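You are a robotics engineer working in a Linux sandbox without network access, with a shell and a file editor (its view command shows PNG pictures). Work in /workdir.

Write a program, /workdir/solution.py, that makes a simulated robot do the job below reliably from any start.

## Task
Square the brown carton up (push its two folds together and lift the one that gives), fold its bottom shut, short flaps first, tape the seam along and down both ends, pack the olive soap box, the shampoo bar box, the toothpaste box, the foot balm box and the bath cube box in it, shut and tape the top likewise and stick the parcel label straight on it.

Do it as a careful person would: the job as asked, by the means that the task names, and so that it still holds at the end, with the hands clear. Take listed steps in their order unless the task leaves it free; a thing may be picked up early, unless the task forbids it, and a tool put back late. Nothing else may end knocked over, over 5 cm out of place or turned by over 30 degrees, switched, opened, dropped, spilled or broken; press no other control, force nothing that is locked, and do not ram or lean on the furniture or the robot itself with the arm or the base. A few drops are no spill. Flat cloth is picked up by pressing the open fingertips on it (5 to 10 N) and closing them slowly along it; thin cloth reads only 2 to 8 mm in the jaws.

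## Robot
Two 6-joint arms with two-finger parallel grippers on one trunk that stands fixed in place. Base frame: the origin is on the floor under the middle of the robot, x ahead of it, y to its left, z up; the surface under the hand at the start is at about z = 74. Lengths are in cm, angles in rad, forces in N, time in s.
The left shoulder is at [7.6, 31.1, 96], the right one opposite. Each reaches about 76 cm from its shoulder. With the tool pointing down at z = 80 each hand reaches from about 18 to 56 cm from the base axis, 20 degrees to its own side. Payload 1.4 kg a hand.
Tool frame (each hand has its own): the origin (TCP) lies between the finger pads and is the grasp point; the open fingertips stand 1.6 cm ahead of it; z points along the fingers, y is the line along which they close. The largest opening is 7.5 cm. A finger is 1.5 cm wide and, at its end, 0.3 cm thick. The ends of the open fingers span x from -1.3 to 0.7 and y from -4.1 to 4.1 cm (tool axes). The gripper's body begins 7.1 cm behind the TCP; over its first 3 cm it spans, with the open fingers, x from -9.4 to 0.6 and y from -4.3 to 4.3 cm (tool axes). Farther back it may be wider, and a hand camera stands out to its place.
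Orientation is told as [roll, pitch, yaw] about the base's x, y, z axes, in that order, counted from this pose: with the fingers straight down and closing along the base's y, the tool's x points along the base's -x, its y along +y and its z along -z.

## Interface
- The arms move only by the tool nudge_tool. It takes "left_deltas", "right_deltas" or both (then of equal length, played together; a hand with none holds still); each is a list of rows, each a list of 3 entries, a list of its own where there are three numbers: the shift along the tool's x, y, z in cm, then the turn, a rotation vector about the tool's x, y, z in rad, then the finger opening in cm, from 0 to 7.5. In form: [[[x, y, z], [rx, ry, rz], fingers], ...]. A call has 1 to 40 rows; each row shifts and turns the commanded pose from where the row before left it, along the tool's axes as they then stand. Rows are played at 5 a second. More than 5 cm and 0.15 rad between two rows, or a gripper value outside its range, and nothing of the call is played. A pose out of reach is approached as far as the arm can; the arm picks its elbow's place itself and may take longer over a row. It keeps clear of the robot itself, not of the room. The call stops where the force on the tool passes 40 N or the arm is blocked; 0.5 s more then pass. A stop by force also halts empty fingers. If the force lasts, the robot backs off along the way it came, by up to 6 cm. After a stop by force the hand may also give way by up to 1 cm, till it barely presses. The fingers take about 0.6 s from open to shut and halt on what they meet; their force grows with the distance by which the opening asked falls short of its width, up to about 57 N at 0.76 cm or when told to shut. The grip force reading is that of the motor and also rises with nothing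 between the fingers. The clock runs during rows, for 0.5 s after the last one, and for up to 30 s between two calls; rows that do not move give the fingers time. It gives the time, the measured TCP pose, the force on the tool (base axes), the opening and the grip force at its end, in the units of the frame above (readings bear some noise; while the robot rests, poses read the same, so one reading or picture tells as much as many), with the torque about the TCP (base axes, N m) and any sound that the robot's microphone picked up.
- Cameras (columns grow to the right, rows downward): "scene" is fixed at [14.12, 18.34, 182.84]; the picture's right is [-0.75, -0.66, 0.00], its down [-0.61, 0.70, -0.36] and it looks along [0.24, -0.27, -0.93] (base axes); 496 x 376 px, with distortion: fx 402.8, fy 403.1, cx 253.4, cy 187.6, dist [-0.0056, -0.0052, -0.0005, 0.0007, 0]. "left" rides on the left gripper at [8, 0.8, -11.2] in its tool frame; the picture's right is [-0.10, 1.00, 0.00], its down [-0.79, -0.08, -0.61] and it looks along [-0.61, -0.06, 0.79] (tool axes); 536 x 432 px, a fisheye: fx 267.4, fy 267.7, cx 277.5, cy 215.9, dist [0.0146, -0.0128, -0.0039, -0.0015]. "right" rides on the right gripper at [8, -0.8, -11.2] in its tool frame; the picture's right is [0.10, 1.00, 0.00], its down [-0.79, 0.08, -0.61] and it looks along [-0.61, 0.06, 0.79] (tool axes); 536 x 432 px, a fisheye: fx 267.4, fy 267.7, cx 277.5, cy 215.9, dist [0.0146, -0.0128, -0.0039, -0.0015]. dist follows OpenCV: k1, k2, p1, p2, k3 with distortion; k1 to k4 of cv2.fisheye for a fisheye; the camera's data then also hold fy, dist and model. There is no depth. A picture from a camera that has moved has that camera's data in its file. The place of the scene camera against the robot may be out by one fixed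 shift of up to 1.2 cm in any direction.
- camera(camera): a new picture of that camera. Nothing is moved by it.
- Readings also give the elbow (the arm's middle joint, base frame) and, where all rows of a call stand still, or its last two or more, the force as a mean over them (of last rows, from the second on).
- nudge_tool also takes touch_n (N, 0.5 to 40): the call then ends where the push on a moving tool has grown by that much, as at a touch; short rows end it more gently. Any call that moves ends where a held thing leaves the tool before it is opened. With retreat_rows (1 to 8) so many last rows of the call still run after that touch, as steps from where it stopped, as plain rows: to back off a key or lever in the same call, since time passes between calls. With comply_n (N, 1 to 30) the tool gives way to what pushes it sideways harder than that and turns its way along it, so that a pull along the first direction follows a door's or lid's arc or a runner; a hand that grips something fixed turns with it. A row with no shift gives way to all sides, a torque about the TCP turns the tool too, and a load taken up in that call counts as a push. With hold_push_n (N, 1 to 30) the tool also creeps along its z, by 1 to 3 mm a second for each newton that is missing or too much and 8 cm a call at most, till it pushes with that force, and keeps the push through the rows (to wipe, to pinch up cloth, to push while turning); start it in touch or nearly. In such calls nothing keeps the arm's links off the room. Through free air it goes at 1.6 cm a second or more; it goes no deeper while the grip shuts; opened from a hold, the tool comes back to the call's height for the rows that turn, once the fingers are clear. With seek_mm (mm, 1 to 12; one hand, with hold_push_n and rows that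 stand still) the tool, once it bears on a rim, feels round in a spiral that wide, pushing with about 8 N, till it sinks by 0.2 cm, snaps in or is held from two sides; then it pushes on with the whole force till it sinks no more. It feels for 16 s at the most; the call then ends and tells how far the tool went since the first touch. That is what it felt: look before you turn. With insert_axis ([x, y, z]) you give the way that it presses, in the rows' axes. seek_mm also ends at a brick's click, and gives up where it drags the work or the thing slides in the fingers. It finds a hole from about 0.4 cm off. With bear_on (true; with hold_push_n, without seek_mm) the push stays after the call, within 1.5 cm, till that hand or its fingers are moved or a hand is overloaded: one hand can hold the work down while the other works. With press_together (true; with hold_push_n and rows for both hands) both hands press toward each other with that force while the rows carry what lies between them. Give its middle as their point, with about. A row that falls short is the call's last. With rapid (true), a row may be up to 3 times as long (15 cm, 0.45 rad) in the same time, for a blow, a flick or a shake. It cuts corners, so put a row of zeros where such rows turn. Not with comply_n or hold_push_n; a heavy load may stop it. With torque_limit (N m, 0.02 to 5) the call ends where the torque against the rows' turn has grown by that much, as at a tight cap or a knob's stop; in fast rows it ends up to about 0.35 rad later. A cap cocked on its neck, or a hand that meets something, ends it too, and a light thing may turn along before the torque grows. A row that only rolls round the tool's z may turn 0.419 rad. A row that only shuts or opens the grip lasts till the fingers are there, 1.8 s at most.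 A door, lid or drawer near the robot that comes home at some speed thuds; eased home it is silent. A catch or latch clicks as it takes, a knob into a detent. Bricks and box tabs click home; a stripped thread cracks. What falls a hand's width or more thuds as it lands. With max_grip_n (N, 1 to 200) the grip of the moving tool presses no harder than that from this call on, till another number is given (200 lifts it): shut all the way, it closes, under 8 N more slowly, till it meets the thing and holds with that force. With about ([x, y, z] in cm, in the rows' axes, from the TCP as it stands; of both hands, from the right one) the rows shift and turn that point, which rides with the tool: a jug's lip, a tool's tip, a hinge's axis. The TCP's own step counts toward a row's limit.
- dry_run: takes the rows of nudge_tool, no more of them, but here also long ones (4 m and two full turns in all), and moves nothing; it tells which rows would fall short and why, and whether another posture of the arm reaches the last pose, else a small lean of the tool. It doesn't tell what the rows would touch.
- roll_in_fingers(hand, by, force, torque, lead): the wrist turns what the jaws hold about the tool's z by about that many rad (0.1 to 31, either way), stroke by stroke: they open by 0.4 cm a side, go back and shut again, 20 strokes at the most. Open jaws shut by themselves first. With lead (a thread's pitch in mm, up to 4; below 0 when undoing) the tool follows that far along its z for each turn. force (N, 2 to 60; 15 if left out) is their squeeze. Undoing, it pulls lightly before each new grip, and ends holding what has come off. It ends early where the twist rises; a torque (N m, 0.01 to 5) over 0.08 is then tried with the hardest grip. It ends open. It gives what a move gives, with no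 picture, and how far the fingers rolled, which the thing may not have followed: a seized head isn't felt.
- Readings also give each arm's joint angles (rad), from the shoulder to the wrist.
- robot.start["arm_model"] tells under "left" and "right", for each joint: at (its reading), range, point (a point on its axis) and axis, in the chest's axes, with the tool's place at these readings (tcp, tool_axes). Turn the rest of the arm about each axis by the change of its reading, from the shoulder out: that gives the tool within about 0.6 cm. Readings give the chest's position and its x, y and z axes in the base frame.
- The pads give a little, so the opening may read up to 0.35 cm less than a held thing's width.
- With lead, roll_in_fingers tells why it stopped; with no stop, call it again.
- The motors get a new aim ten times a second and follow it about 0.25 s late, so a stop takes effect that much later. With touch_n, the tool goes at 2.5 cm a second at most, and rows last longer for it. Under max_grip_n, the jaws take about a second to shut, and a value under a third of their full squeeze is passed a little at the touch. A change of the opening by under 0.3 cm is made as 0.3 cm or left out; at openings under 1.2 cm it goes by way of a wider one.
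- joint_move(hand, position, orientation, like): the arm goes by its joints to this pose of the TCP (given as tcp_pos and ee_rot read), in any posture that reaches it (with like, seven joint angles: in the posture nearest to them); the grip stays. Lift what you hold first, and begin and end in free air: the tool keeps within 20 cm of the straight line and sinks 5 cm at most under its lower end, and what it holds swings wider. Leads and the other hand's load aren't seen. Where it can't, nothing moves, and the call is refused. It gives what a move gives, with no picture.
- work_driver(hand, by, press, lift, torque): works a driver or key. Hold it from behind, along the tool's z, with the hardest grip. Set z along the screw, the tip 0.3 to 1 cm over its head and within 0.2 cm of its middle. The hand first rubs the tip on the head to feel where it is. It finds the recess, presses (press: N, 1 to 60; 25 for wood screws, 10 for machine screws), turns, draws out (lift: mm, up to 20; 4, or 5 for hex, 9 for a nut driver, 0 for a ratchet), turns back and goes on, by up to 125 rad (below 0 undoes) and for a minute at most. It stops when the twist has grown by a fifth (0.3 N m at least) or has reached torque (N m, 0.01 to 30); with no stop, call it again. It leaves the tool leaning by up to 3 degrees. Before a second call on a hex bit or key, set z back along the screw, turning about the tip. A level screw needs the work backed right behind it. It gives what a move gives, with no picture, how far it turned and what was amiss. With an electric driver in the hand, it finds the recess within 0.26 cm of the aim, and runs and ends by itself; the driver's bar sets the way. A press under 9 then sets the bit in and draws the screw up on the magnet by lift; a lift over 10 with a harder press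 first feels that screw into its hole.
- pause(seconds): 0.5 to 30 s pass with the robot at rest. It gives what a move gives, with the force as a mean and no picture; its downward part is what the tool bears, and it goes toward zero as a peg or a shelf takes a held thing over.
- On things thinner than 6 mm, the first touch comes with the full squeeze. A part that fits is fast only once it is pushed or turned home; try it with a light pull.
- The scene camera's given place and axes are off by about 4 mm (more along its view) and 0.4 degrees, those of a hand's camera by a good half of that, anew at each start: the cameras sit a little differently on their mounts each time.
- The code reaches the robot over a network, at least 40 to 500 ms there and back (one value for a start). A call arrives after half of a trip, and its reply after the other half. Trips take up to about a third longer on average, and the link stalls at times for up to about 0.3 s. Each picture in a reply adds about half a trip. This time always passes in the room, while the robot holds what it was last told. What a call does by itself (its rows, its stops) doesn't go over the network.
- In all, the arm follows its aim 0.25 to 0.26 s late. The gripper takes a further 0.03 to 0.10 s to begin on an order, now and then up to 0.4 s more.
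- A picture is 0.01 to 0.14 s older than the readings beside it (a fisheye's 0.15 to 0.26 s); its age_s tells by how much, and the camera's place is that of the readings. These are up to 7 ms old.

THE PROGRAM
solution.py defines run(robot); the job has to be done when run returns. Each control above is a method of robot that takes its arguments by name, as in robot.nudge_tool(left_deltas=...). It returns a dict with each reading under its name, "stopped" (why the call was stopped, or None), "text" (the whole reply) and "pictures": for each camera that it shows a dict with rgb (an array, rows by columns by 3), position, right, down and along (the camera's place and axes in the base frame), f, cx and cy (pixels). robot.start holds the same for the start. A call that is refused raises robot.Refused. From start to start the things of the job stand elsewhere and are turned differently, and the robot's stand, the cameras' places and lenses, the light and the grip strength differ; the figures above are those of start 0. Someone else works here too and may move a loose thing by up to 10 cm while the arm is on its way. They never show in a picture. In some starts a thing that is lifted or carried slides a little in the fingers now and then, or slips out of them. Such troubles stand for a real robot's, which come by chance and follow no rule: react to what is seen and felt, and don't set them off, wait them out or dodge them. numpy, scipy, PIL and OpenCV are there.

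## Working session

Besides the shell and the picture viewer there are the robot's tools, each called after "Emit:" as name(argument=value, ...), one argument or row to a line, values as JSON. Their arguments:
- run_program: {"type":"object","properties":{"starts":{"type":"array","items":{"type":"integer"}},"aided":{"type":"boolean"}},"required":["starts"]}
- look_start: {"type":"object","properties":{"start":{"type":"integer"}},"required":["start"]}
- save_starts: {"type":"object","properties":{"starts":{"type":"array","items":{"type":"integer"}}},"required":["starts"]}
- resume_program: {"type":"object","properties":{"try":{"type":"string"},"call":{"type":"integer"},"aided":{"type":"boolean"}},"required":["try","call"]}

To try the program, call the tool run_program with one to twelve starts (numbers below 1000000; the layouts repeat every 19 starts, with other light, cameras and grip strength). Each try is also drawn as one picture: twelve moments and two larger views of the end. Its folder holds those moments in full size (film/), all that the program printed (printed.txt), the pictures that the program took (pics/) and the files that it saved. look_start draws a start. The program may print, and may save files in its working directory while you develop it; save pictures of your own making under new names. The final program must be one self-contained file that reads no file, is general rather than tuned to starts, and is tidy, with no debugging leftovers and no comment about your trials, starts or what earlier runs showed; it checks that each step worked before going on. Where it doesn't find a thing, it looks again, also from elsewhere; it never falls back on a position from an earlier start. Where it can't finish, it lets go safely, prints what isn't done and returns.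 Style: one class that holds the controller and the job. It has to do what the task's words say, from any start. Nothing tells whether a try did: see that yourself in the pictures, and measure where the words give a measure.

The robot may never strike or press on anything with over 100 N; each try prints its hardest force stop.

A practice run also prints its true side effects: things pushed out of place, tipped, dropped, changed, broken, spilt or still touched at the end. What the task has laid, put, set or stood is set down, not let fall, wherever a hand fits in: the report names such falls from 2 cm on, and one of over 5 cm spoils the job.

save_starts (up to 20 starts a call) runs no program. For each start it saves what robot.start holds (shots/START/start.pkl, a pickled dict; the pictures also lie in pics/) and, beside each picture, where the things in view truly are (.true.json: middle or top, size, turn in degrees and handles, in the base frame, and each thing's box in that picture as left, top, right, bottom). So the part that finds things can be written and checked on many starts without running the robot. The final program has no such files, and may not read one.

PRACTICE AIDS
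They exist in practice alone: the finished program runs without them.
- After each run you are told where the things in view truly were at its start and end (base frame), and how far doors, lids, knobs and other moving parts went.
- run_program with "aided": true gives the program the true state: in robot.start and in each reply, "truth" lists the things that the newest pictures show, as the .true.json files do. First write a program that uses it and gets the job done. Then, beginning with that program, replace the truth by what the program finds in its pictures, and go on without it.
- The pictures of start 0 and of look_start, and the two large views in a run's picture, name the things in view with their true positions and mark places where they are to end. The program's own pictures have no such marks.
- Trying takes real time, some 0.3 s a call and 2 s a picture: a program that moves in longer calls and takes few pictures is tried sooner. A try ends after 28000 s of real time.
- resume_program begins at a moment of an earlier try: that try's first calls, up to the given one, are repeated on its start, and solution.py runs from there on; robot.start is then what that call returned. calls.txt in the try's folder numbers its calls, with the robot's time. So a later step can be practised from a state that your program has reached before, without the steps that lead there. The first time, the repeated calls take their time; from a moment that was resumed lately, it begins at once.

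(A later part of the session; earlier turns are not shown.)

Emit:
run_program(
  starts=[404,407,412,413,414,415,416,417,418,419,420,421],
  aided=true,
)

```text
start 404: the program ran to its end; ended at 1579 s after 605 calls; force stops 0; side effects: none; picture: runs/119_start404/film.png
truly, at the start (base frame, cm): brown carton middle [44.0, -12.0, 74.2], turned -90.0 degrees; olive soap box middle [44.8, 6.3, 75.5], turned -65.0 degrees; brown carton inside top [39.5, -12.0, 82.3], turned -90.0 degrees; shampoo bar box middle [37.7, 28.2, 75.5], turned -122.0 degrees; toothpaste box middle [54.5, 16.3, 75.5], turned 179.0 degrees; foot balm box middle [66.4, 9.1, 75.8], turned 12.0 degrees; bath cube box middle [59.9, 25.6, 75.6], turned 12.0 degrees; parcel label middle [72.4, -41.0, 81.5], turned -62.0 degrees; brown carton front bottom flap middle [34.9, -12.0, 74.2], turned to 0.0 degrees (shut 90.0, open 0.0); brown carton left bottom flap middle [35.3, -8.5, 74.8], turned to 0.0 degrees (shut 90.0, open 0.0); brown carton back bottom flap middle [34.9, -28.0, 75.1], turned to 0.0 degrees (shut 90.0, open 0.0); brown carton left wall middle [44.0, -8.5, 74.8], turned to 2.0 degrees (shut 90.0, open 0.0); brown carton back wall middle [44.0, -28.0, 75.1], turned to 178.0 degrees (shut 90.0, open 0.0); brown carton left top flap middle [52.7, -8.5, 74.8], turned to 0.0 degrees (shut 90.0, open 0.0); brown carton front top flap middle [53.1, -12.0, 74.2], turned to 0.0 degrees (shut 90.0, open 0.0); brown carton back top flap middle [53.1, -28.0, 75.1], turned to 0.0 degrees (shut 90.0, open 0.0)
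truly, at the end (base frame, cm): brown carton middle [44.3, -0.1, 79.2], turned -33.0 degrees; parcel label middle [40.5, -5.0, 84.5], turned 57.0 degrees
truly, parts that move: brown carton front bottom flap turns from 90 (shut) to 0 (open) degrees: 0 at the start, -4.3 to 90.7 on the way, 90 at the end; brown carton left bottom flap turns from 90 (shut) to 0 (open) degrees: 0 at the start, -0.5 to 161.8 on the way, 89.9 at the end; brown carton back bottom flap turns from 90 (shut) to 0 (open) degrees: 0 at the start, -5.6 to 90.7 on the way, 90 at the end; brown carton left wall turns from 90 (shut) to 0 (open) degrees: 2 at the start, 2 to 134.6 on the way, 90.9 at the end; brown carton back wall turns from 90 (shut) to 0 (open) degrees: 178 at the start, 45.4 to 178 on the way, 89.1 at the end; brown carton left top flap turns from 90 (shut) to 0 (open) degrees: 0 at the start, -1.5 to 161.9 on the way, 98.4 at the end; brown carton front top flap turns from 90 (shut) to 0 (open) degrees: 0 at the start, -0.6 to 91.3 on the way, 90.3 at the end; brown carton back top flap turns from 90 (shut) to 0 (open) degrees: 0 at the start, -7.3 to 90.3 on the way, 90.2 at the end
done

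start 407: the program ran to its end; ended at 1726 s after 574 calls; force stops 0; side effects: none; picture: runs/119_start407/film.png
truly, at the start (base frame, cm): brown carton middle [29.3, -10.4, 74.2], turned -76.0 degrees; olive soap box middle [48.3, 12.2, 75.5], turned 81.0 degrees; brown carton inside top [25.0, -11.5, 82.3], turned -76.0 degrees; shampoo bar box middle [36.2, 12.4, 75.5], turned 173.0 degrees; toothpaste box middle [26.3, 24.8, 75.5], turned 5.0 degrees; foot balm box middle [52.6, -15.8, 75.8], turned 30.0 degrees; bath cube box middle [49.3, 26.1, 75.6], turned 54.0 degrees; parcel label middle [64.8, -35.9, 81.5], turned -63.0 degrees; blue tape gun middle [35.3, -45.3, 76.9], turned -2.0 degrees; brown carton right bottom flap middle [25.6, -31.4, 74.5], turned to -0.0 degrees (shut 90.0, open 0.0); brown carton right wall middle [34.0, -29.4, 74.5], turned to 2.0 degrees (shut 90.0, open 0.0); brown carton back bottom flap middle [24.3, -28.1, 75.1], turned to 0.0 degrees (shut 90.0, open 0.0); brown carton back wall middle [33.2, -25.9, 75.1], turned to 178.0 degrees (shut 90.0, open 0.0); brown carton right top flap middle [42.5, -27.2, 74.5], turned to -0.0 degrees (shut 90.0, open 0.0); brown carton back top flap middle [42.1, -23.7, 75.1], turned to 0.0 degrees (shut 90.0, open 0.0)
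truly, at the end (base frame, cm): brown carton middle [44.9, -0.3, 79.2], turned -34.0 degrees; parcel label middle [41.3, -4.2, 84.5], turned 55.0 degrees; blue tape gun middle [35.7, -45.3, 76.9], turned -2.0 degrees
truly, parts that move: brown carton right bottom flap turns from 90 (shut) to 0 (open) degrees: -0 at the start, -0 to 161.6 on the way, 89.7 at the end; brown carton right wall turns from 90 (shut) to 0 (open) degrees: 2 at the start, 2 to 133 on the way, 89 at the end; brown carton back bottom flap turns from 90 (shut) to 0 (open) degrees: 0 at the start, -6.2 to 90.7 on the way, 90 at the end; brown carton back wall turns from 90 (shut) to 0 (open) degrees: 178 at the start, 47 to 178 on the way, 91 at the end; brown carton right top flap turns from 90 (shut) to 0 (open) degrees: -0 at the start, -0 to 112.5 on the way, 90 at the end; brown carton back top flap turns from 90 (shut) to 0 (open) degrees: 0 at the start, -5.7 to 90.3 on the way, 90.2 at the end; brown carton left wall turns from 90 (shut) to 0 (open) degrees: 2 at the start, 2 to 133 on the way, 89 at the end; brown carton left bottom flap turns from 90 (shut) to 0 (open) degrees: 0 at the start, -0.4 to 161 on the way, 91.5 at the end
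done

start 412: the program ran to its end; ended at 1469 s after 569 calls; force stops 0; side effects: none; picture: runs/119_start412/film.png
truly, at the start (base frame, cm): brown carton middle [44.2, -6.5, 74.2], turned -82.0 degrees; olive soap box middle [48.7, 33.0, 75.5], turned -101.0 degrees; brown carton inside top [39.8, -7.1, 82.3], turned -82.0 degrees; shampoo bar box middle [38.2, 35.6, 75.5], turned -175.0 degrees; toothpaste box middle [44.3, 16.3, 75.5], turned 161.0 degrees; foot balm box middle [66.6, -17.0, 75.8], turned 125.0 degrees; bath cube box middle [66.2, 1.9, 75.6], turned -72.0 degrees; parcel label middle [68.5, -32.9, 81.5], turned -111.0 degrees; brown carton back bottom flap middle [37.6, -23.6, 75.1], turned to 0.0 degrees (shut 90.0, open 0.0); brown carton back wall middle [46.6, -22.3, 75.1], turned to 178.0 degrees (shut 90.0, open 0.0); brown carton front bottom flap middle [35.2, -7.8, 74.2], turned to 0.0 degrees (shut 90.0, open 0.0); brown carton left bottom flap middle [35.1, -4.3, 74.8], turned to 0.0 degrees (shut 90.0, open 0.0); brown carton left wall middle [43.7, -3.0, 74.8], turned to 2.0 degrees (shut 90.0, open 0.0); brown carton back top flap middle [55.6, -20.9, 75.1], turned to 0.0 degrees (shut 90.0, open 0.0); brown carton front top flap middle [53.3, -5.1, 74.2], turned to 0.0 degrees (shut 90.0, open 0.0); brown carton left top flap middle [52.4, -1.7, 74.8], turned to 0.0 degrees (shut 90.0, open 0.0)
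truly, at the end (base frame, cm): brown carton middle [44.3, -0.1, 79.2], turned -34.0 degrees; parcel label middle [42.7, -4.7, 84.5], turned -125.0 degrees
truly, parts that move: brown carton back bottom flap turns from 90 (shut) to 0 (open) degrees: 0 at the start, -5.8 to 90.7 on the way, 90 at the end; brown carton back wall turns from 90 (shut) to 0 (open) degrees: 178 at the start, 47.2 to 178 on the way, 91 at the end; brown carton front bottom flap turns from 90 (shut) to 0 (open) degrees: 0 at the start, -4.6 to 90.7 on the way, 90 at the end; brown carton left bottom flap turns from 90 (shut) to 0 (open) degrees: 0 at the start, -0.3 to 160.9 on the way, 90 at the end; brown carton left wall turns from 90 (shut) to 0 (open) degrees: 2 at the start, 2 to 132.8 on the way, 89 at the end; brown carton back top flap turns from 90 (shut) to 0 (open) degrees: 0 at the start, -6.8 to 90.3 on the way, 90.2 at the end; brown carton front top flap turns from 90 (shut) to 0 (open) degrees: 0 at the start, 0 to 90.7 on the way, 90.3 at the end; brown carton left top flap turns from 90 (shut) to 0 (open) degrees: 0 at the start, -0.7 to 161.5 on the way, 98.1 at the end
trouble room 90 the foot balm box has been moved
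done

start 413: the program ran to its end; ended at 1489 s after 570 calls; force stops 0; side effects: none; picture: runs/119_start413/film.png
truly, at the start (base frame, cm): brown carton middle [28.6, -7.9, 74.2], turned -62.0 degrees; olive soap box middle [51.8, 2.5, 75.5], turned 100.0 degrees; brown carton inside top [24.6, -10.0, 82.3], turned -62.0 degrees; shampoo bar box middle [23.8, 9.3, 75.5], turned 96.0 degrees; toothpaste box middle [31.4, 21.0, 75.5], turned 179.0 degrees; foot balm box middle [55.9, -17.0, 75.8], turned 84.0 degrees; bath cube box middle [48.5, 13.4, 75.6], turned -47.0 degrees; parcel label middle [62.7, -35.2, 81.5], turned -93.0 degrees; brown carton back wall middle [36.0, -22.1, 75.1], turned to 178.0 degrees (shut 90.0, open 0.0); brown carton back bottom flap middle [27.9, -26.3, 75.1], turned to 0.0 degrees (shut 90.0, open 0.0); brown carton back top flap middle [44.1, -17.8, 75.1], turned to 0.0 degrees (shut 90.0, open 0.0); brown carton left top flap middle [34.7, -0.8, 74.8], turned to 0.0 degrees (shut 90.0, open 0.0); brown carton front top flap middle [36.7, -3.7, 74.2], turned to 0.0 degrees (shut 90.0, open 0.0); brown carton left wall middle [26.9, -4.8, 74.8], turned to 2.0 degrees (shut 90.0, open 0.0); brown carton front bottom flap middle [20.5, -12.2, 74.2], turned to 0.0 degrees (shut 90.0, open 0.0); brown carton left bottom flap middle [19.2, -8.9, 74.8], turned to 0.0 degrees (shut 90.0, open 0.0)
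truly, at the end (base frame, cm): brown carton middle [44.0, 0.1, 79.2], turned -34.0 degrees; parcel label middle [41.7, -4.1, 84.5], turned -124.0 degrees
truly, parts that move: brown carton back wall turns from 90 (shut) to 0 (open) degrees: 178 at the start, 45.3 to 178 on the way, 90.1 at the end; brown carton back bottom flap turns from 90 (shut) to 0 (open) degrees: 0 at the start, -5 to 90.7 on the way, 90 at the end; brown carton back top flap turns from 90 (shut) to 0 (open) degrees: 0 at the start, -7.4 to 90.3 on the way, 90.2 at the end; brown carton left top flap turns from 90 (shut) to 0 (open) degrees: 0 at the start, -1.5 to 161.2 on the way, 98 at the end; brown carton front top flap turns from 90 (shut) to 0 (open) degrees: 0 at the start, 0 to 90.8 on the way, 90.3 at the end; brown carton left wall turns from 90 (shut) to 0 (open) degrees: 2 at the start, 2 to 134.7 on the way, 89.9 at the end; brown carton front bottom flap turns from 90 (shut) to 0 (open) degrees: 0 at the start, -8.3 to 90.7 on the way, 90 at the end; brown carton left bottom flap turns from 90 (shut) to 0 (open) degrees: 0 at the start, -0.8 to 160.2 on the way, 90 at the end
done

start 414: the program ran to its end; ended at 2086 s after 760 calls; force stops 1, the hardest at 40 N; side effects: none; picture: runs/119_start414/film.png
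truly, at the start (base frame, cm): brown carton middle [24.6, -18.1, 74.2], turned -129.0 degrees; olive soap box middle [62.6, -17.4, 75.5], turned -175.0 degrees; brown carton inside top [21.1, -15.3, 82.3], turned -129.0 degrees; shampoo bar box middle [39.0, 9.3, 75.5], turned 115.0 degrees; toothpaste box middle [49.9, 3.3, 75.5], turned -65.0 degrees; foot balm box middle [69.1, -4.3, 75.8], turned -19.0 degrees; bath cube box middle [42.8, -8.5, 75.6], turned 92.0 degrees; parcel label middle [28.3, -47.1, 81.5], turned -149.0 degrees; brown carton front top flap middle [31.7, -23.8, 74.2], turned to 0.0 degrees (shut 90.0, open 0.0); brown carton left top flap middle [33.6, -20.8, 74.8], turned to 0.0 degrees (shut 90.0, open 0.0); brown carton left wall middle [26.8, -15.3, 74.8], turned to 2.0 degrees (shut 90.0, open 0.0); brown carton back top flap middle [21.7, -36.2, 75.1], turned to 0.0 degrees (shut 90.0, open 0.0); brown carton back wall middle [14.6, -30.5, 75.1], turned to 178.0 degrees (shut 90.0, open 0.0); brown carton left bottom flap middle [20.0, -9.8, 74.8], turned to 0.0 degrees (shut 90.0, open 0.0); brown carton front bottom flap middle [17.5, -12.3, 74.2], turned to 0.0 degrees (shut 90.0, open 0.0); label feeder middle [29.7, -49.4, 77.7], turned -149.0 degrees
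truly, at the end (base frame, cm): 
truly, parts that move: brown carton front top flap turns from 90 (shut) to 0 (open) degrees: 0 at the start, -0.4 to 90.5 on the way, 90.2 at the end; brown carton left top flap turns from 90 (shut) to 0 (open) degrees: 0 at the start, -1.2 to 161.9 on the way, 98.4 at the end; brown carton left wall turns from 90 (shut) to 0 (open) degrees: 2 at the start, 2 to 132.1 on the way, 87.6 at the end; brown carton back top flap turns from 90 (shut) to 0 (open) degrees: 0 at the start, -8.1 to 90.3 on the way, 90.2 at the end; brown carton back wall turns from 90 (shut) to 0 (open) degrees: 178 at the start, 47.9 to 178 on the way, 92.4 at the end; brown carton left bottom flap turns from 90 (shut) to 0 (open) degrees: 0 at the start, -0.6 to 160 on the way, 89.9 at the end; brown carton front bottom flap turns from 90 (shut) to 0 (open) degrees: 0 at the start, -4.4 to 90.6 on the way, 90 at the end; brown carton back bottom flap turns from 90 (shut) to 0 (open) degrees: 0 at the start, -4.8 to 90.6 on the way, 90 at the end
trouble label 623 a move fell short: right hand out of reach, approached as far as the arm can: row 9 (row 9: the arm would meet the robot's body; short by 0.5 cm and 0.0 rad)
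trouble label 660 the label is not on the carton
trouble label 694 the label is not on the carton
trouble label 728 the label does not stay on the carton
trouble label 760 the feeder is not to be seen
gave up label

start 415: the program ran to its end; ended at 1797 s after 739 calls; force stops 0; side effects: none; picture: runs/119_start415/film.png
truly, at the start (base frame, cm): brown carton middle [48.9, 7.1, 74.2], turned -80.0 degrees; olive soap box middle [66.8, 31.8, 75.5], turned 117.0 degrees; brown carton inside top [44.5, 6.3, 82.3], turned -80.0 degrees; shampoo bar box middle [42.0, 42.5, 75.5], turned -154.0 degrees; toothpaste box middle [71.0, 17.3, 75.5], turned 75.0 degrees; foot balm box middle [37.4, 22.2, 75.8], turned -80.0 degrees; bath cube box middle [47.0, 28.3, 75.6], turned -98.0 degrees; parcel label middle [74.5, -27.7, 81.5], turned -102.0 degrees; brown carton back bottom flap middle [42.8, -10.3, 75.1], turned to 0.0 degrees (shut 90.0, open 0.0); brown carton front bottom flap middle [39.9, 5.4, 74.2], turned to 0.0 degrees (shut 90.0, open 0.0); brown carton left bottom flap middle [39.7, 8.9, 74.8], turned to 0.0 degrees (shut 90.0, open 0.0); brown carton back wall middle [51.8, -8.7, 75.1], turned to 178.0 degrees (shut 90.0, open 0.0); brown carton left wall middle [48.2, 10.5, 74.8], turned to 2.0 degrees (shut 90.0, open 0.0); brown carton back top flap middle [60.8, -7.0, 75.1], turned to 0.0 degrees (shut 90.0, open 0.0); brown carton front top flap middle [57.9, 8.7, 74.2], turned to 0.0 degrees (shut 90.0, open 0.0); brown carton left top flap middle [56.8, 12.1, 74.8], turned to 0.0 degrees (shut 90.0, open 0.0)
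truly, at the end (base frame, cm): brown carton middle [44.2, -0.4, 79.2], turned -33.0 degrees; parcel label middle [41.2, -4.3, 84.5], turned -123.0 degrees
truly, parts that move: brown carton back bottom flap turns from 90 (shut) to 0 (open) degrees: 0 at the start, -5.4 to 90.8 on the way, 90 at the end; brown carton front bottom flap turns from 90 (shut) to 0 (open) degrees: 0 at the start, -8 to 90.6 on the way, 90 at the end; brown carton left bottom flap turns from 90 (shut) to 0 (open) degrees: 0 at the start, -0.1 to 162.3 on the way, 89.9 at the end; brown carton back wall turns from 90 (shut) to 0 (open) degrees: 178 at the start, 45 to 178 on the way, 89.3 at the end; brown carton left wall turns from 90 (shut) to 0 (open) degrees: 2 at the start, 2 to 135 on the way, 90.7 at the end; brown carton back top flap turns from 90 (shut) to 0 (open) degrees: 0 at the start, -5.4 to 90.3 on the way, 90.2 at the end; brown carton front top flap turns from 90 (shut) to 0 (open) degrees: 0 at the start, -0.4 to 91 on the way, 90.3 at the end; brown carton left top flap turns from 90 (shut) to 0 (open) degrees: 0 at the start, -1.5 to 161.4 on the way, 98.1 at the end
trouble tape1 243 the tape does not lie along the seam and down both ends
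trouble tape1 338 the tape does not lie along the seam and down both ends
done

start 416: the program ran to its end; ended at 1383 s after 555 calls; force stops 0; side effects: none; picture: runs/119_start416/film.png
truly, at the start (base frame, cm): brown carton middle [44.0, -7.0, 74.2], turned -90.0 degrees; olive soap box middle [37.2, 25.6, 75.5], turned -82.0 degrees; brown carton inside top [39.5, -7.0, 82.3], turned -90.0 degrees; shampoo bar box middle [47.0, 14.9, 75.5], turned 52.0 degrees; toothpaste box middle [51.0, 26.6, 75.5], turned 82.0 degrees; foot balm box middle [61.7, 2.4, 75.8], turned -160.0 degrees; bath cube box middle [64.6, 19.1, 75.6], turned -110.0 degrees; parcel label middle [66.0, -35.0, 81.5], turned -90.0 degrees; brown carton back bottom flap middle [34.9, -23.0, 75.1], turned to 0.0 degrees (shut 90.0, open 0.0); brown carton front bottom flap middle [34.9, -7.0, 74.2], turned to 0.0 degrees (shut 90.0, open 0.0); brown carton left bottom flap middle [35.3, -3.5, 74.8], turned to 0.0 degrees (shut 90.0, open 0.0); brown carton back wall middle [44.0, -23.0, 75.1], turned to 178.0 degrees (shut 90.0, open 0.0); brown carton left wall middle [44.0, -3.5, 74.8], turned to 2.0 degrees (shut 90.0, open 0.0); brown carton back top flap middle [53.1, -23.0, 75.1], turned to 0.0 degrees (shut 90.0, open 0.0); brown carton front top flap middle [53.1, -7.0, 74.2], turned to 0.0 degrees (shut 90.0, open 0.0); brown carton left top flap middle [52.7, -3.5, 74.8], turned to 0.0 degrees (shut 90.0, open 0.0)
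truly, at the end (base frame, cm): brown carton middle [44.3, -0.2, 79.2], turned -35.0 degrees; parcel label middle [41.8, -4.5, 84.5], turned -125.0 degrees
truly, parts that move: brown carton back bottom flap turns from 90 (shut) to 0 (open) degrees: 0 at the start, -5.8 to 90.7 on the way, 90 at the end; brown carton front bottom flap turns from 90 (shut) to 0 (open) degrees: 0 at the start, -4.7 to 90.9 on the way, 90 at the end; brown carton left bottom flap turns from 90 (shut) to 0 (open) degrees: 0 at the start, -0.1 to 162.1 on the way, 90 at the end; brown carton back wall turns from 90 (shut) to 0 (open) degrees: 178 at the start, 45 to 178 on the way, 91.3 at the end; brown carton left wall turns from 90 (shut) to 0 (open) degrees: 2 at the start, 2 to 135 on the way, 88.7 at the end; brown carton back top flap turns from 90 (shut) to 0 (open) degrees: 0 at the start, -7 to 90.3 on the way, 90.2 at the end; brown carton front top flap turns from 90 (shut) to 0 (open) degrees: 0 at the start, -0.5 to 90.7 on the way, 90.3 at the end; brown carton left top flap turns from 90 (shut) to 0 (open) degrees: 0 at the start, -0.7 to 162 on the way, 98.5 at the end
done

start 417: the program ran to its end; ended at 1539 s after 579 calls; force stops 0; side effects: none; picture: runs/119_start417/film.png
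truly, at the start (base frame, cm): brown carton middle [29.0, -17.0, 74.2], turned -90.0 degrees; olive soap box middle [19.8, 8.0, 75.5], turned 23.0 degrees; brown carton inside top [24.5, -17.0, 82.3], turned -90.0 degrees; shampoo bar box middle [48.9, 11.4, 75.5], turned -55.0 degrees; toothpaste box middle [22.4, 17.0, 75.5], turned 14.0 degrees; foot balm box middle [52.3, -9.2, 75.8], turned -37.0 degrees; bath cube box middle [38.0, 0.4, 75.6], turned 54.0 degrees; parcel label middle [51.0, -45.0, 81.5], turned -90.0 degrees; brown carton back wall middle [29.0, -33.0, 75.1], turned to 178.0 degrees (shut 90.0, open 0.0); brown carton back top flap middle [38.1, -33.0, 75.1], turned to 0.0 degrees (shut 90.0, open 0.0); brown carton left wall middle [29.0, -13.5, 74.8], turned to 2.0 degrees (shut 90.0, open 0.0); brown carton front top flap middle [38.1, -17.0, 74.2], turned to 0.0 degrees (shut 90.0, open 0.0); brown carton left top flap middle [37.7, -13.5, 74.8], turned to 0.0 degrees (shut 90.0, open 0.0); brown carton back bottom flap middle [19.9, -33.0, 75.1], turned to 0.0 degrees (shut 90.0, open 0.0); brown carton front bottom flap middle [19.9, -17.0, 74.2], turned to 0.0 degrees (shut 90.0, open 0.0); brown carton left bottom flap middle [20.3, -13.5, 74.8], turned to 0.0 degrees (shut 90.0, open 0.0)
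truly, at the end (base frame, cm): brown carton middle [43.1, 0.8, 79.2], turned -32.0 degrees; parcel label middle [40.0, -3.5, 84.5], turned -122.0 degrees; blue tape gun middle [31.5, -58.5, 76.9], turned 9.0 degrees
truly, parts that move: brown carton back wall turns from 90 (shut) to 0 (open) degrees: 178 at the start, 45 to 178 on the way, 89.9 at the end; brown carton back top flap turns from 90 (shut) to 0 (open) degrees: 0 at the start, -6.4 to 90.3 on the way, 90.2 at the end; brown carton left wall turns from 90 (shut) to 0 (open) degrees: 2 at the start, 2 to 135 on the way, 90.1 at the end; brown carton front top flap turns from 90 (shut) to 0 (open) degrees: 0 at the start, -0.2 to 90.8 on the way, 90.3 at the end; brown carton left top flap turns from 90 (shut) to 0 (open) degrees: 0 at the start, -0.9 to 158.3 on the way, 96.2 at the end; brown carton back bottom flap turns from 90 (shut) to 0 (open) degrees: 0 at the start, -4.7 to 90.8 on the way, 90 at the end; brown carton front bottom flap turns from 90 (shut) to 0 (open) degrees: 0 at the start, -8.7 to 90.8 on the way, 90 at the end; brown carton left bottom flap turns from 90 (shut) to 0 (open) degrees: 0 at the start, -0.3 to 162.6 on the way, 90 at the end
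trouble room 63 the olive soap box has been moved
trouble p1 295 the shampoo bar box has been moved
done

start 418: the program ran to its end; ended at 1252 s after 538 calls; force stops 0; side effects: none; picture: runs/119_start418/film.png
truly, at the start (base frame, cm): brown carton middle [43.1, -16.4, 74.2], turned -109.0 degrees; olive soap box middle [33.4, 25.3, 75.5], turned 24.0 degrees; brown carton inside top [38.8, -14.9, 82.3], turned -109.0 degrees; shampoo bar box middle [60.9, 8.6, 75.5], turned 154.0 degrees; toothpaste box middle [61.5, 20.3, 75.5], turned -130.0 degrees; foot balm box middle [49.1, 17.6, 75.8], turned 49.0 degrees; bath cube box middle [47.0, 30.0, 75.6], turned -52.0 degrees; parcel label middle [63.9, -34.3, 81.5], turned -98.0 degrees; brown carton right bottom flap middle [28.5, -32.0, 74.5], turned to -0.0 degrees (shut 90.0, open 0.0); brown carton back bottom flap middle [29.3, -28.6, 75.1], turned to 0.0 degrees (shut 90.0, open 0.0); brown carton back wall middle [37.9, -31.5, 75.1], turned to 178.0 degrees (shut 90.0, open 0.0); brown carton back top flap middle [46.6, -34.5, 75.1], turned to 0.0 degrees (shut 90.0, open 0.0); blue tape gun middle [49.9, -55.6, 76.9], turned -4.0 degrees; brown carton front bottom flap middle [34.4, -13.4, 74.2], turned to 0.0 degrees (shut 90.0, open 0.0)
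truly, at the end (base frame, cm): brown carton middle [43.9, 0.0, 79.2], turned -34.0 degrees; parcel label middle [41.4, -4.2, 84.5], turned -124.0 degrees
truly, parts that move: brown carton right bottom flap turns from 90 (shut) to 0 (open) degrees: -0 at the start, -0 to 161.1 on the way, 89.7 at the end; brown carton back bottom flap turns from 90 (shut) to 0 (open) degrees: 0 at the start, -5.7 to 90.7 on the way, 90 at the end; brown carton back wall turns from 90 (shut) to 0 (open) degrees: 178 at the start, 45.8 to 178 on the way, 91.4 at the end; brown carton back top flap turns from 90 (shut) to 0 (open) degrees: 0 at the start, -6.3 to 90.3 on the way, 90.2 at the end; brown carton front bottom flap turns from 90 (shut) to 0 (open) degrees: 0 at the start, -0.9 to 90.8 on the way, 90 at the end; brown carton left bottom flap turns from 90 (shut) to 0 (open) degrees: 0 at the start, -0.1 to 162 on the way, 90 at the end; brown carton left wall turns from 90 (shut) to 0 (open) degrees: 2 at the start, 2 to 134.2 on the way, 88.6 at the end; brown carton left top flap turns from 90 (shut) to 0 (open) degrees: 0 at the start, -0.6 to 161.3 on the way, 98 at the end
done

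start 419: the program ran to its end; ended at 1568 s after 569 calls; force stops 0; side effects: none; picture: runs/119_start419/film.png
truly, at the start (base frame, cm): brown carton middle [27.8, -8.3, 74.2], turned -92.0 degrees; olive soap box middle [52.7, 16.8, 75.5], turned -159.0 degrees; brown carton inside top [23.3, -8.2, 82.3], turned -92.0 degrees; shampoo bar box middle [22.2, 17.4, 75.5], turned -127.0 degrees; toothpaste box middle [42.9, 14.0, 75.5], turned 101.0 degrees; foot balm box middle [53.2, -6.2, 75.8], turned -11.0 degrees; bath cube box middle [49.7, 33.6, 75.6], turned -122.0 degrees; parcel label middle [58.7, -36.7, 81.5], turned -84.0 degrees; brown carton left wall middle [27.9, -4.8, 74.8], turned to 2.0 degrees (shut 90.0, open 0.0); brown carton front top flap middle [36.9, -8.6, 74.2], turned to 0.0 degrees (shut 90.0, open 0.0); brown carton left top flap middle [36.6, -5.1, 74.8], turned to 0.0 degrees (shut 90.0, open 0.0); brown carton back wall middle [27.4, -24.3, 75.1], turned to 178.0 degrees (shut 90.0, open 0.0); brown carton back top flap middle [36.5, -24.6, 75.1], turned to 0.0 degrees (shut 90.0, open 0.0); brown carton front bottom flap middle [18.7, -8.1, 74.2], turned to 0.0 degrees (shut 90.0, open 0.0); brown carton left bottom flap middle [19.1, -4.6, 74.8], turned to 0.0 degrees (shut 90.0, open 0.0); brown carton back bottom flap middle [18.2, -24.1, 75.1], turned to 0.0 degrees (shut 90.0, open 0.0)
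truly, at the end (base frame, cm): brown carton middle [44.0, 0.2, 79.2], turned -35.0 degrees; parcel label middle [40.5, -4.1, 84.5], turned -125.0 degrees
truly, parts that move: brown carton left wall turns from 90 (shut) to 0 (open) degrees: 2 at the start, 2 to 134.2 on the way, 88.8 at the end; brown carton front top flap turns from 90 (shut) to 0 (open) degrees: 0 at the start, -0.6 to 90.6 on the way, 90.3 at the end; brown carton left top flap turns from 90 (shut) to 0 (open) degrees: 0 at the start, -0.9 to 159.5 on the way, 96.9 at the end; brown carton back wall turns from 90 (shut) to 0 (open) degrees: 178 at the start, 45.8 to 178 on the way, 91.2 at the end; brown carton back top flap turns from 90 (shut) to 0 (open) degrees: 0 at the start, -6.8 to 90.3 on the way, 90.2 at the end; brown carton front bottom flap turns from 90 (shut) to 0 (open) degrees: 0 at the start, -4.4 to 90.8 on the way, 90 at the end; brown carton left bottom flap turns from 90 (shut) to 0 (open) degrees: 0 at the start, -0.3 to 160.2 on the way, 90 at the end; brown carton back bottom flap turns from 90 (shut) to 0 (open) degrees: 0 at the start, -4.8 to 90.7 on the way, 90 at the end
trouble room 95 the foot balm box is not in the fingers
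done

start 420: the program ran to its end; ended at 1524 s after 532 calls; force stops 0; side effects: none; picture: runs/119_start420/film.png
truly, at the start (base frame, cm): olive soap box middle [35.2, 26.6, 75.5], turned -101.0 degrees; brown carton inside top [39.5, 3.0, 82.3], turned -90.0 degrees; shampoo bar box middle [44.3, 42.5, 75.5], turned -156.0 degrees; toothpaste box middle [50.1, 30.3, 75.5], turned -177.0 degrees; foot balm box middle [47.8, 18.9, 75.8], turned -34.0 degrees; bath cube box middle [61.0, 40.5, 75.6], turned 54.0 degrees; parcel label middle [66.0, -25.0, 81.5], turned -90.0 degrees; brown carton front bottom flap middle [34.9, 3.0, 74.2], turned to 0.0 degrees (shut 90.0, open 0.0); brown carton left bottom flap middle [35.3, 6.5, 74.8], turned to 0.0 degrees (shut 90.0, open 0.0); brown carton back bottom flap middle [34.9, -13.0, 75.1], turned to 0.0 degrees (shut 90.0, open 0.0); brown carton left wall middle [44.0, 6.5, 74.8], turned to 2.0 degrees (shut 90.0, open 0.0); brown carton back wall middle [44.0, -13.0, 75.1], turned to 178.0 degrees (shut 90.0, open 0.0); brown carton left top flap middle [52.7, 6.5, 74.8], turned to 0.0 degrees (shut 90.0, open 0.0); brown carton front top flap middle [53.1, 3.0, 74.2], turned to 0.0 degrees (shut 90.0, open 0.0); brown carton back top flap middle [53.1, -13.0, 75.1], turned to 0.0 degrees (shut 90.0, open 0.0)
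truly, at the end (base frame, cm): brown carton middle [44.6, 0.1, 79.2], turned -33.0 degrees; parcel label middle [42.3, -4.0, 84.5], turned -123.0 degrees
truly, parts that move: brown carton front bottom flap turns from 90 (shut) to 0 (open) degrees: 0 at the start, -3.9 to 90.9 on the way, 90 at the end; brown carton left bottom flap turns from 90 (shut) to 0 (open) degrees: 0 at the start, -0.1 to 162.3 on the way, 90 at the end; brown carton back bottom flap turns from 90 (shut) to 0 (open) degrees: 0 at the start, -5.4 to 90.8 on the way, 90 at the end; brown carton left wall turns from 90 (shut) to 0 (open) degrees: 2 at the start, 2 to 133.9 on the way, 90.1 at the end; brown carton back wall turns from 90 (shut) to 0 (open) degrees: 178 at the start, 46.1 to 178 on the way, 89.9 at the end; brown carton left top flap turns from 90 (shut) to 0 (open) degrees: 0 at the start, -1.5 to 162.3 on the way, 98.8 at the end; brown carton front top flap turns from 90 (shut) to 0 (open) degrees: 0 at the start, -0.2 to 90.9 on the way, 90.3 at the end; brown carton back top flap turns from 90 (shut) to 0 (open) degrees: 0 at the start, -7.3 to 90.3 on the way, 90.2 at the end
done

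start 421: the program ran to its end; ended at 1262 s after 503 calls; force stops 0; side effects: none; picture: runs/119_start421/film.png
truly, at the start (base frame, cm): brown carton middle [28.8, -5.6, 74.2], turned -66.0 degrees; olive soap box middle [28.3, 23.9, 75.5], turned -98.0 degrees; brown carton inside top [24.8, -7.4, 82.3], turned -66.0 degrees; shampoo bar box middle [32.6, 46.3, 75.5], turned -104.0 degrees; toothpaste box middle [53.8, 0.1, 75.5], turned 0.0 degrees; foot balm box middle [49.9, 40.3, 75.8], turned 21.0 degrees; bath cube box middle [48.4, 17.4, 75.6], turned -114.0 degrees; parcel label middle [59.5, -30.9, 81.5], turned -114.0 degrees; brown carton left wall middle [27.4, -2.4, 74.8], turned to 2.0 degrees (shut 90.0, open 0.0); brown carton back wall middle [35.3, -20.2, 75.1], turned to 178.0 degrees (shut 90.0, open 0.0); brown carton front top flap middle [37.2, -1.9, 74.2], turned to 0.0 degrees (shut 90.0, open 0.0); brown carton left top flap middle [35.4, 1.1, 74.8], turned to 0.0 degrees (shut 90.0, open 0.0); brown carton front bottom flap middle [20.5, -9.3, 74.2], turned to 0.0 degrees (shut 90.0, open 0.0); brown carton left bottom flap middle [19.4, -6.0, 74.8], turned to 0.0 degrees (shut 90.0, open 0.0); brown carton back top flap middle [43.7, -16.5, 75.1], turned to 0.0 degrees (shut 90.0, open 0.0); brown carton back bottom flap middle [27.0, -23.9, 75.1], turned to 0.0 degrees (shut 90.0, open 0.0)
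truly, at the end (base frame, cm): brown carton middle [43.9, 0.0, 79.2], turned -33.0 degrees; parcel label middle [41.7, -4.3, 84.5], turned -124.0 degrees; blue tape gun middle [35.4, -48.9, 76.9], turned 22.0 degrees
truly, parts that move: brown carton left wall turns from 90 (shut) to 0 (open) degrees: 2 at the start, 2 to 133.2 on the way, 89.3 at the end; brown carton back wall turns from 90 (shut) to 0 (open) degrees: 178 at the start, 46.8 to 178 on the way, 90.7 at the end; brown carton front top flap turns from 90 (shut) to 0 (open) degrees: 0 at the start, -0.4 to 90.7 on the way, 90.3 at the end; brown carton left top flap turns from 90 (shut) to 0 (open) degrees: 0 at the start, -1.2 to 161.9 on the way, 98.4 at the end; brown carton front bottom flap turns from 90 (shut) to 0 (open) degrees: 0 at the start, -4 to 90.8 on the way, 90 at the end; brown carton left bottom flap turns from 90 (shut) to 0 (open) degrees: 0 at the start, 0 to 161.2 on the way, 90 at the end; brown carton back top flap turns from 90 (shut) to 0 (open) degrees: 0 at the start, -8.2 to 90.3 on the way, 90.2 at the end; brown carton back bottom flap turns from 90 (shut) to 0 (open) degrees: 0 at the start, -4.8 to 90.7 on the way, 90 at the end
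done
```

```bash
cd /workdir; sed -n '/^== gun/,$p' runs/119_start414/log.txt | cut -c1-210 | head -70; cat src/j_label.py
```

```text
== gun call 602 t=1629
   cpu 244
   find[605s] feeder 0.62/0.95/(0.0) (29 -48 -60) err (0.2 -0.6 -0.7)
   find[607h] feeder 0.00/0.90/(0.1) (29 -48 -59) err (0.6 -0.9 0.1)
   choose lay the label [(-6.95, 'right', ((-30, 42, -1, 9), 1, -1, 45))]
   pair slide the carton -1.1 {'left': (np.float64(9.0), 5, 180, 10), 'right': (np.float64(9.0), -5, 180, 20)} ['(0.40 4.84)', '(0.35 5.68)']
      still (1.00 0.00)
  T611 pressed wall=88 bbf=90 btf=90 ftf=90 ltf=98 rtf=90 ([44.0, -0.3, 79.2], -35.0, 90) 
       l: e=(-0.4 0.8 0.1) f=(0.8 -1.1 -8.5) g=1.97 r: e=(-1.7 -0.6 0.1) f=(2.1 1.2 -10.3) g=1.97 
  T612 slid wall=88 bbf=90 btf=90 ftf=90 ltf=98 rtf=90 ([39.0, 1.3, 79.2], 9.0, 90) 
       l: e=(0.0 0.7 0.2) f=(-1.2 -3.3 -8.1) g=1.97 r: e=(-0.1 -0.9 0.1) f=(0.6 3.9 -7.6) g=1.94 
   SEE[615] (40.9 -6.8 79.3) yaw 9 sh 91 fl (90 91 90 90) agree 0.97 sup 0.99 (1.22) | err (0.6 -0.1) yaw -0.0 sh 0.5  [39.0, 1.3, 79.2] | exp (-0.9 -0.4) 1 -0
   choose lay the label [(-2.71, 'right', ((-30, 42, -1, 9), 1, 1, 0))]
   find[617h] feeder 0.00/0.90/(-0.2) (28 -48 -59) err (0.2 -0.7 0.2)
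   !! near right 0.1 feeder in take_label<stick_label<attempt
   !! near right -0.2 feeder in fingers<take_label<stick_label
     L 621 pinched [('(-18.4 38.4 -1.9)', -64, 0, [81.5, 83.9])] 0.02 (0.1 -0.7 -4.5) 
   !! near right -0.1 feeder in take_label<stick_label<attempt
!! TROUBLE label 623 a move fell short: right hand out of reach, approached as far as the arm can: row 9 (row 9: the arm would meet the robot's body; short by 0.5 cm and 0.0 rad) | None | play < play < move < t
Trouble: a move fell short: right hand out of reach, approached as far as the arm can: row 9 (row 9: the arm would meet the robot's body; short by 0.5 cm and 0.0 rad).
      top 1 (1.00 0.44)
   SEE[627] (40.9 -6.8 79.3) yaw 9 sh 91 fl (90 91 90 90) agree 0.97 sup 0.99 (1.21 0.91 1.16 1.18 1.18 1.19 1.19) | err (0.6 -0.1) yaw -0.0 sh 0.5  [39.0, 1.3, 79.2] | exp (-0.0 -0.0) 0 -0
   find[627s] gun 0.00/0.91/(-0.0) (5 -57 -61) err (-0.1 -1.2 -1.5)
   ** MOVED[628] parcel label [17.2, -58.9, 104.0] 100.0 -> [8.6, -52.4, 88.3] 87.0 hand 8
   find[629h] gun 0.56/0.67/(0.3) (5 -58 -59) err (-0.2 -1.7 -0.5)
   ** MOVED[630] parcel label [8.6, -52.4, 88.3] 87.0 -> [20.1, -57.8, 103.9] 104.0 hand 7
   find[632s] feeder 0.30/0.36/(-0.0) (29 -48 -60) err (8.6 9.6 106.5)
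   find[632s] feeder 0.31/0.36/(-0.0) (29 -48 -60) err (8.6 9.6 106.5)
   ** MOVED[633] parcel label [20.1, -57.7, 103.9] 104.0 -> [26.3, -40.9, 88.5] 141.0 hand 7
   ** MOVED[635] parcel label [26.3, -40.9, 88.5] 141.0 -> [20.4, -47.7, 88.3] 119.0 hand 8
   ** MOVED[637] parcel label [20.4, -47.7, 88.3] 119.0 -> [29.7, -50.4, 86.6] 100.0 hand 6
   find[638h] feeder 0.29/0.31/(-0.3) (29 -48 -59) err (-0.5 2.1 110.8)
   ** MOVED[639] parcel label [29.7, -50.4, 86.6] 100.0 -> [26.0, -51.4, 81.4] 103.0 hand 15
   find[640h] feeder 0.53/0.70/(0.1) (26 -53 14) err (0.3 -1.2 -179.3)
   find[642h] feeder 0.00/0.71/(0.4) (27 -52 14) err (0.5 -1.0 -179.2)
   choose lay the label [(-3.14, 'right', ((0, 38, 1, 9), -1, 1, 0))]
   find[644h] feeder 0.00/0.72/(-0.0) (26 -52 14) err (-0.1 -1.0 -179.3)
   !! near right 0.2 feeder in take_label<stick_label<attempt
   !! near right -0.2 feeder in fingers<take_label<stick_label
     L 648 pinched [('(-21.4 41.8 -2.1)', 4, 171, [81.1, 83.8])] 0.05 (1.3 0.4 -4.9) 
   !! near right 0.2 feeder in take_label<stick_label<attempt
     L 650 peeled [('(-32.1 42.4 6.2)', 5, 132, [86.7, 95.0])] 0.05 (-2.4 -0.6 2.1) 
   choose lay the label [(-1.82, 'right', (-1, 1))]
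      still (1.00 0.00)
     L 653 over [('(1.6 3.3 7.1)', 0, 130, [87.5, 96.0])] 0.02 (0.4 0.3 -0.1) 
     L 655 laid [('(0.8 3.3 1.0)', 0, 180, [84.4, 86.8])] 0.02 (1.4 0.7 -1.5) 
     L 658 left [('(-5.2 3.4 3.5)', 0, 139, [84.4, 91.8])] 1.54 (-0.9 -0.3 0.8) 
!! TROUBLE label 660 the label is not on the carton | None | stick_label < attempt
Trouble: the label is not on the carton.
      top 1 (1.00 0.44)
   SEE[661] (40.9 -6.8 79.3) yaw 9 sh 91 fl (90 91 90 90) agree 0.97 sup 0.99 (1.22 0.91 1.16 1.18 1.18 1.19 1.20) | err (0.6 -0.1) yaw -0.1 sh 0.6  [39.0, 1.3, 79.2] | exp (0.0 -0.0) 0 -0
   find[661s] gun 0.00/0.91/(-0.0) (5 -57 -61) err (-0.1 -1.4 -2.5)
   ** MOVED[662] parcel label [17.4, -56.1, 102.3] 106.0 -> [8.7, -50.2, 87.6] 87.0 hand 9
   find[663h] gun 0.62/0.70/(0.4) (5 -58 -59) err (-0.2 -1.6 -0.5)
   ** MOVED[664] parcel label [8.7, -50.2, 87.6] 87.0 -> [20.0, -56.0, 102.7] 105.0 hand 8
   find[666s] feeder 0.31/0.37/(-0.0) (29 -48 -60) err (8.6 7.9 105.3)
   find[666s] feeder 0.30/0.37/(-0.0) (29 -48 -60) err (8.6 7.9 105.2)
   ** MOVED[667] parcel label [20.1, -55.9, 102.7] 105.0 -> [23.8, -44.3, 88.1] 131.0 hand 8
   find[668h] feeder 0.28/0.29/(-1.5) (29 -49 -57) err (5.1 -4.5 81.1)
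   ** MOVED[669] parcel label [23.8, -44.3, 88.1] 132.0 -> [19.8, -46.7, 87.8] 119.0 hand 8
   ** MOVED[671] parcel label [19.9, -46.7, 87.8] 120.0 -> [31.3, -52.2, 81.5] 156.0 hand 11
   find[672h] feeder 0.33/0.62/(0.3) (32 -53 -113) err (0.5 -0.7 0.9)
   find[674h] feeder 0.00/0.64/(0.4) (32 -53 -113) err (0.4 -0.9 0.6)
   choose lay the label [(-1.52, 'right', ((15, 42, -1, 9), 1, 1, 0))]
   find[676h] feeder 0.00/0.64/(-0.0) (31 -52 -114) err (0.1 -0.2 0.3)
   !! near right 0.1 feeder in take_label<stick_label<attempt
   !! near right -0.1 feeder in fingers<take_label<stick_label
     L 680 pinched [('(-16.5 43.3 -3.1)', 57, 180, [81.5, 81.6])] 0.05 (-3.5 -6.7 -4.0) 
   !! near right 0.1 feeder in take_label<stick_label<attempt
   ## STOP[683] stopped in row 4 (right hand): the held thing left the tool; the commanded pose is now the measured one in take_label<stick_label<attempt

    # ---------------------------------------------------------------- the label

    @staticmethod
    def pinch(spot, way, posture, gap=0.0):
        """The aim that has the fingertips over and under a level sheet, whose far end lies that way."""
        skew, pitch, side, _ = posture
        z = turned(UP, skew) @ way
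        return fingertip(spot, turned(np.cross(UP, way), pitch) @ frame(z, side * np.cross(UP, z)), gap)

    def peeling(self, posture):
        """The aims that take the label by its free end and draw it off the feeder."""
        middle, way = np.array([*self.poses["feeder"][:2], 81.5]), heading(self.poses["feeder"][2])
        draw = posture[-1]
        return [self.pinch(middle - (4 + back) * way + z * UP, way, posture, gap) for back, z, gap in
                ((7, 1.5, 2.5), (3.5, 0, 2.5), (0, 0, 2.5), (draw / 3, 1, 0.0), (0.9 * draw, 7, 0.0), (draw, 13, 0.0))]

    def laying(self, posture, side, end, turn=0):
        """The aims that set the label's far end on a long flap of the carton, if that were turned so far, lower the
        label and draw the fingers off it."""
        way, across = (turned(UP, turn) @ axis for axis in (end * self.seam()[1], side * self.carton.R[:, 1]))
        far = self.seam()[0] + 3.5 * across + LABEL[0] / 2 * way
        steps = [(45, 0, 4, 0.0), *((angle, 0, 0, 0.0) for angle in (45, 35, 25, 15, 8)),
                 (8, 0, 0.7, 1.5), (8, 5, 0.7, 1.5), (8, 5, 5, 1.5)]
        return [self.pinch(far - (9.5 * heading(angle)[0] + back) * way + (9.5 * heading(angle)[1] + z) * UP, way, posture, gap)
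                for angle, back, z, gap in steps]

    def take_label(self):
        """Takes the label off the feeder, in a way in which it can be laid on the carton."""
        self.locate("feeder")
        if any(self.look_at("right", np.array([*self.poses["feeder"][:2], 81.5]), far) for far in (26, 34)):
            self.confirm("feeder", "right")
        del self.blocks["feeder"][1:]
        postures = choices(graded(range(-60, 61, 5), 0, 40), graded((20, 27, 34, 38, 42), 27, 20), graded((-1, 1)), graded((9, 3), 9, 5))
        postures = [(-score, option) for score, option, _ in
                    self.ranked("right", lambda _, *o: self.peeling(o), postures, need=-0.1, enough=1.0, count=len(postures))]
        turns = [(0, 0), *((3 + abs(turn) / 50, turn) for turn in (-60, -45, -30, 30, 45, 60))]
        options = choices(postures, graded((1, -1), 1, 2), graded((-1, 1)), turns)
        for _ in range(4):
            posture, _, _, turn = self.choose(["right"], lambda _, *o: self.laying(*o), options, "lay the label", ignore=CARTON)[1]
            if not turn:
                break
            self.park()
            self.slide_carton(self.carton.centre[:2], bearing(self.carton.R[:, 0]) + turn)
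            self.see_carton()
        else:
            raise Trouble("the carton does not turn to where the label can be laid on it")
        self.travel(right=self.peeling(posture)[0], rest=2)
        self.confirm("feeder", "right", turn=0.2)
        aims, way = self.peeling(posture), heading(self.poses["feeder"][2])
        self.move(right=aims[1], step=1.2)
        for back in (0.0, 0.8, 1.5):
            self.move(right=aims[2]._replace(p=aims[2].p - back * way), step=1.2, rest=2)
            self.fingers("right", 0.0, rest=5, max_grip_n=30)
            self.dbg_label("pinched")  #dbg
            if self.opening("right") < 0.25:
                break
            self.fingers("right", aims[2].gap)
        else:
            raise Trouble("the label's free end is not in the fingers")
        self.move(right=aims[3:], step=1.2)
        self.dbg_label("peeled")  #dbg
        droop = self.aim["right"].R.T @ (way - 0.8 * UP)
        self.held["right"] = Load(np.array([(*(TIP + far * droop), 3.0) for far in (3, 6)]), TIP, 0.0)
        self.carrying["right"] = "label", posture

    def lay_label(self):
        """Lays the label in the fingers on the carton."""
        posture, options = self.carrying["right"][1], choices(graded((1, -1), 1, 2), graded((-1, 1)))
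        with self.unloaded("right"):
            place = self.choose(["right"], lambda _, *o: self.laying(posture, *o), options, "lay the label", ignore=CARTON)[1]
        aims = self.laying(posture, *place)
        self.approach(right=aims[0], ignore=CARTON[:1])
        self.held["right"] = self.carrying["right"] = None
        self.dbg_label("over")  #dbg
        self.move(right=aims[1:6], step=1.0, rest=1)
        self.dbg_label("laid")  #dbg
        self.move(right=aims[6], rest=3)
        self.move(right=aims[7:], step=1.0)
        self.dbg_label("left")  #dbg

    def label_shows(self):
        """Whether the label is seen to lie on the carton."""
        self.park()
        return self.find("label", self.look("scene"), self.carton.centre[:2], 9)

    def press_label(self):
        """Presses the label on, from its middle out."""
        top, d, _ = self.seam()
        middle = np.array([*self.poses["label"][:2], top[2]])

        def plan(_, spin, lean):
            R = tilted(spin, lean, 0, d)
            return [fingertip(middle + along * d + z * UP, R, 4.0, -push * UP) for along in (0, 4.3, -4.3)
                    for z, push in ((2, 0), (0, 0), (0, 12), (0, 0), (2, 0))]

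        options = choices(graded((0, 180)), graded(range(-30, 31, 10), 0, 40))
        hand, option = self.choose(SIDE, plan, options, "press the label on", ignore=(*CARTON, "label"))
        aims = plan(hand, *option)
        self.approach(**{hand: aims[0]}, ignore=CARTON[:1])
        self.move(**{hand: aims[1:]}, step=1.2)
        self.dbg_label("pressed")  #dbg
```

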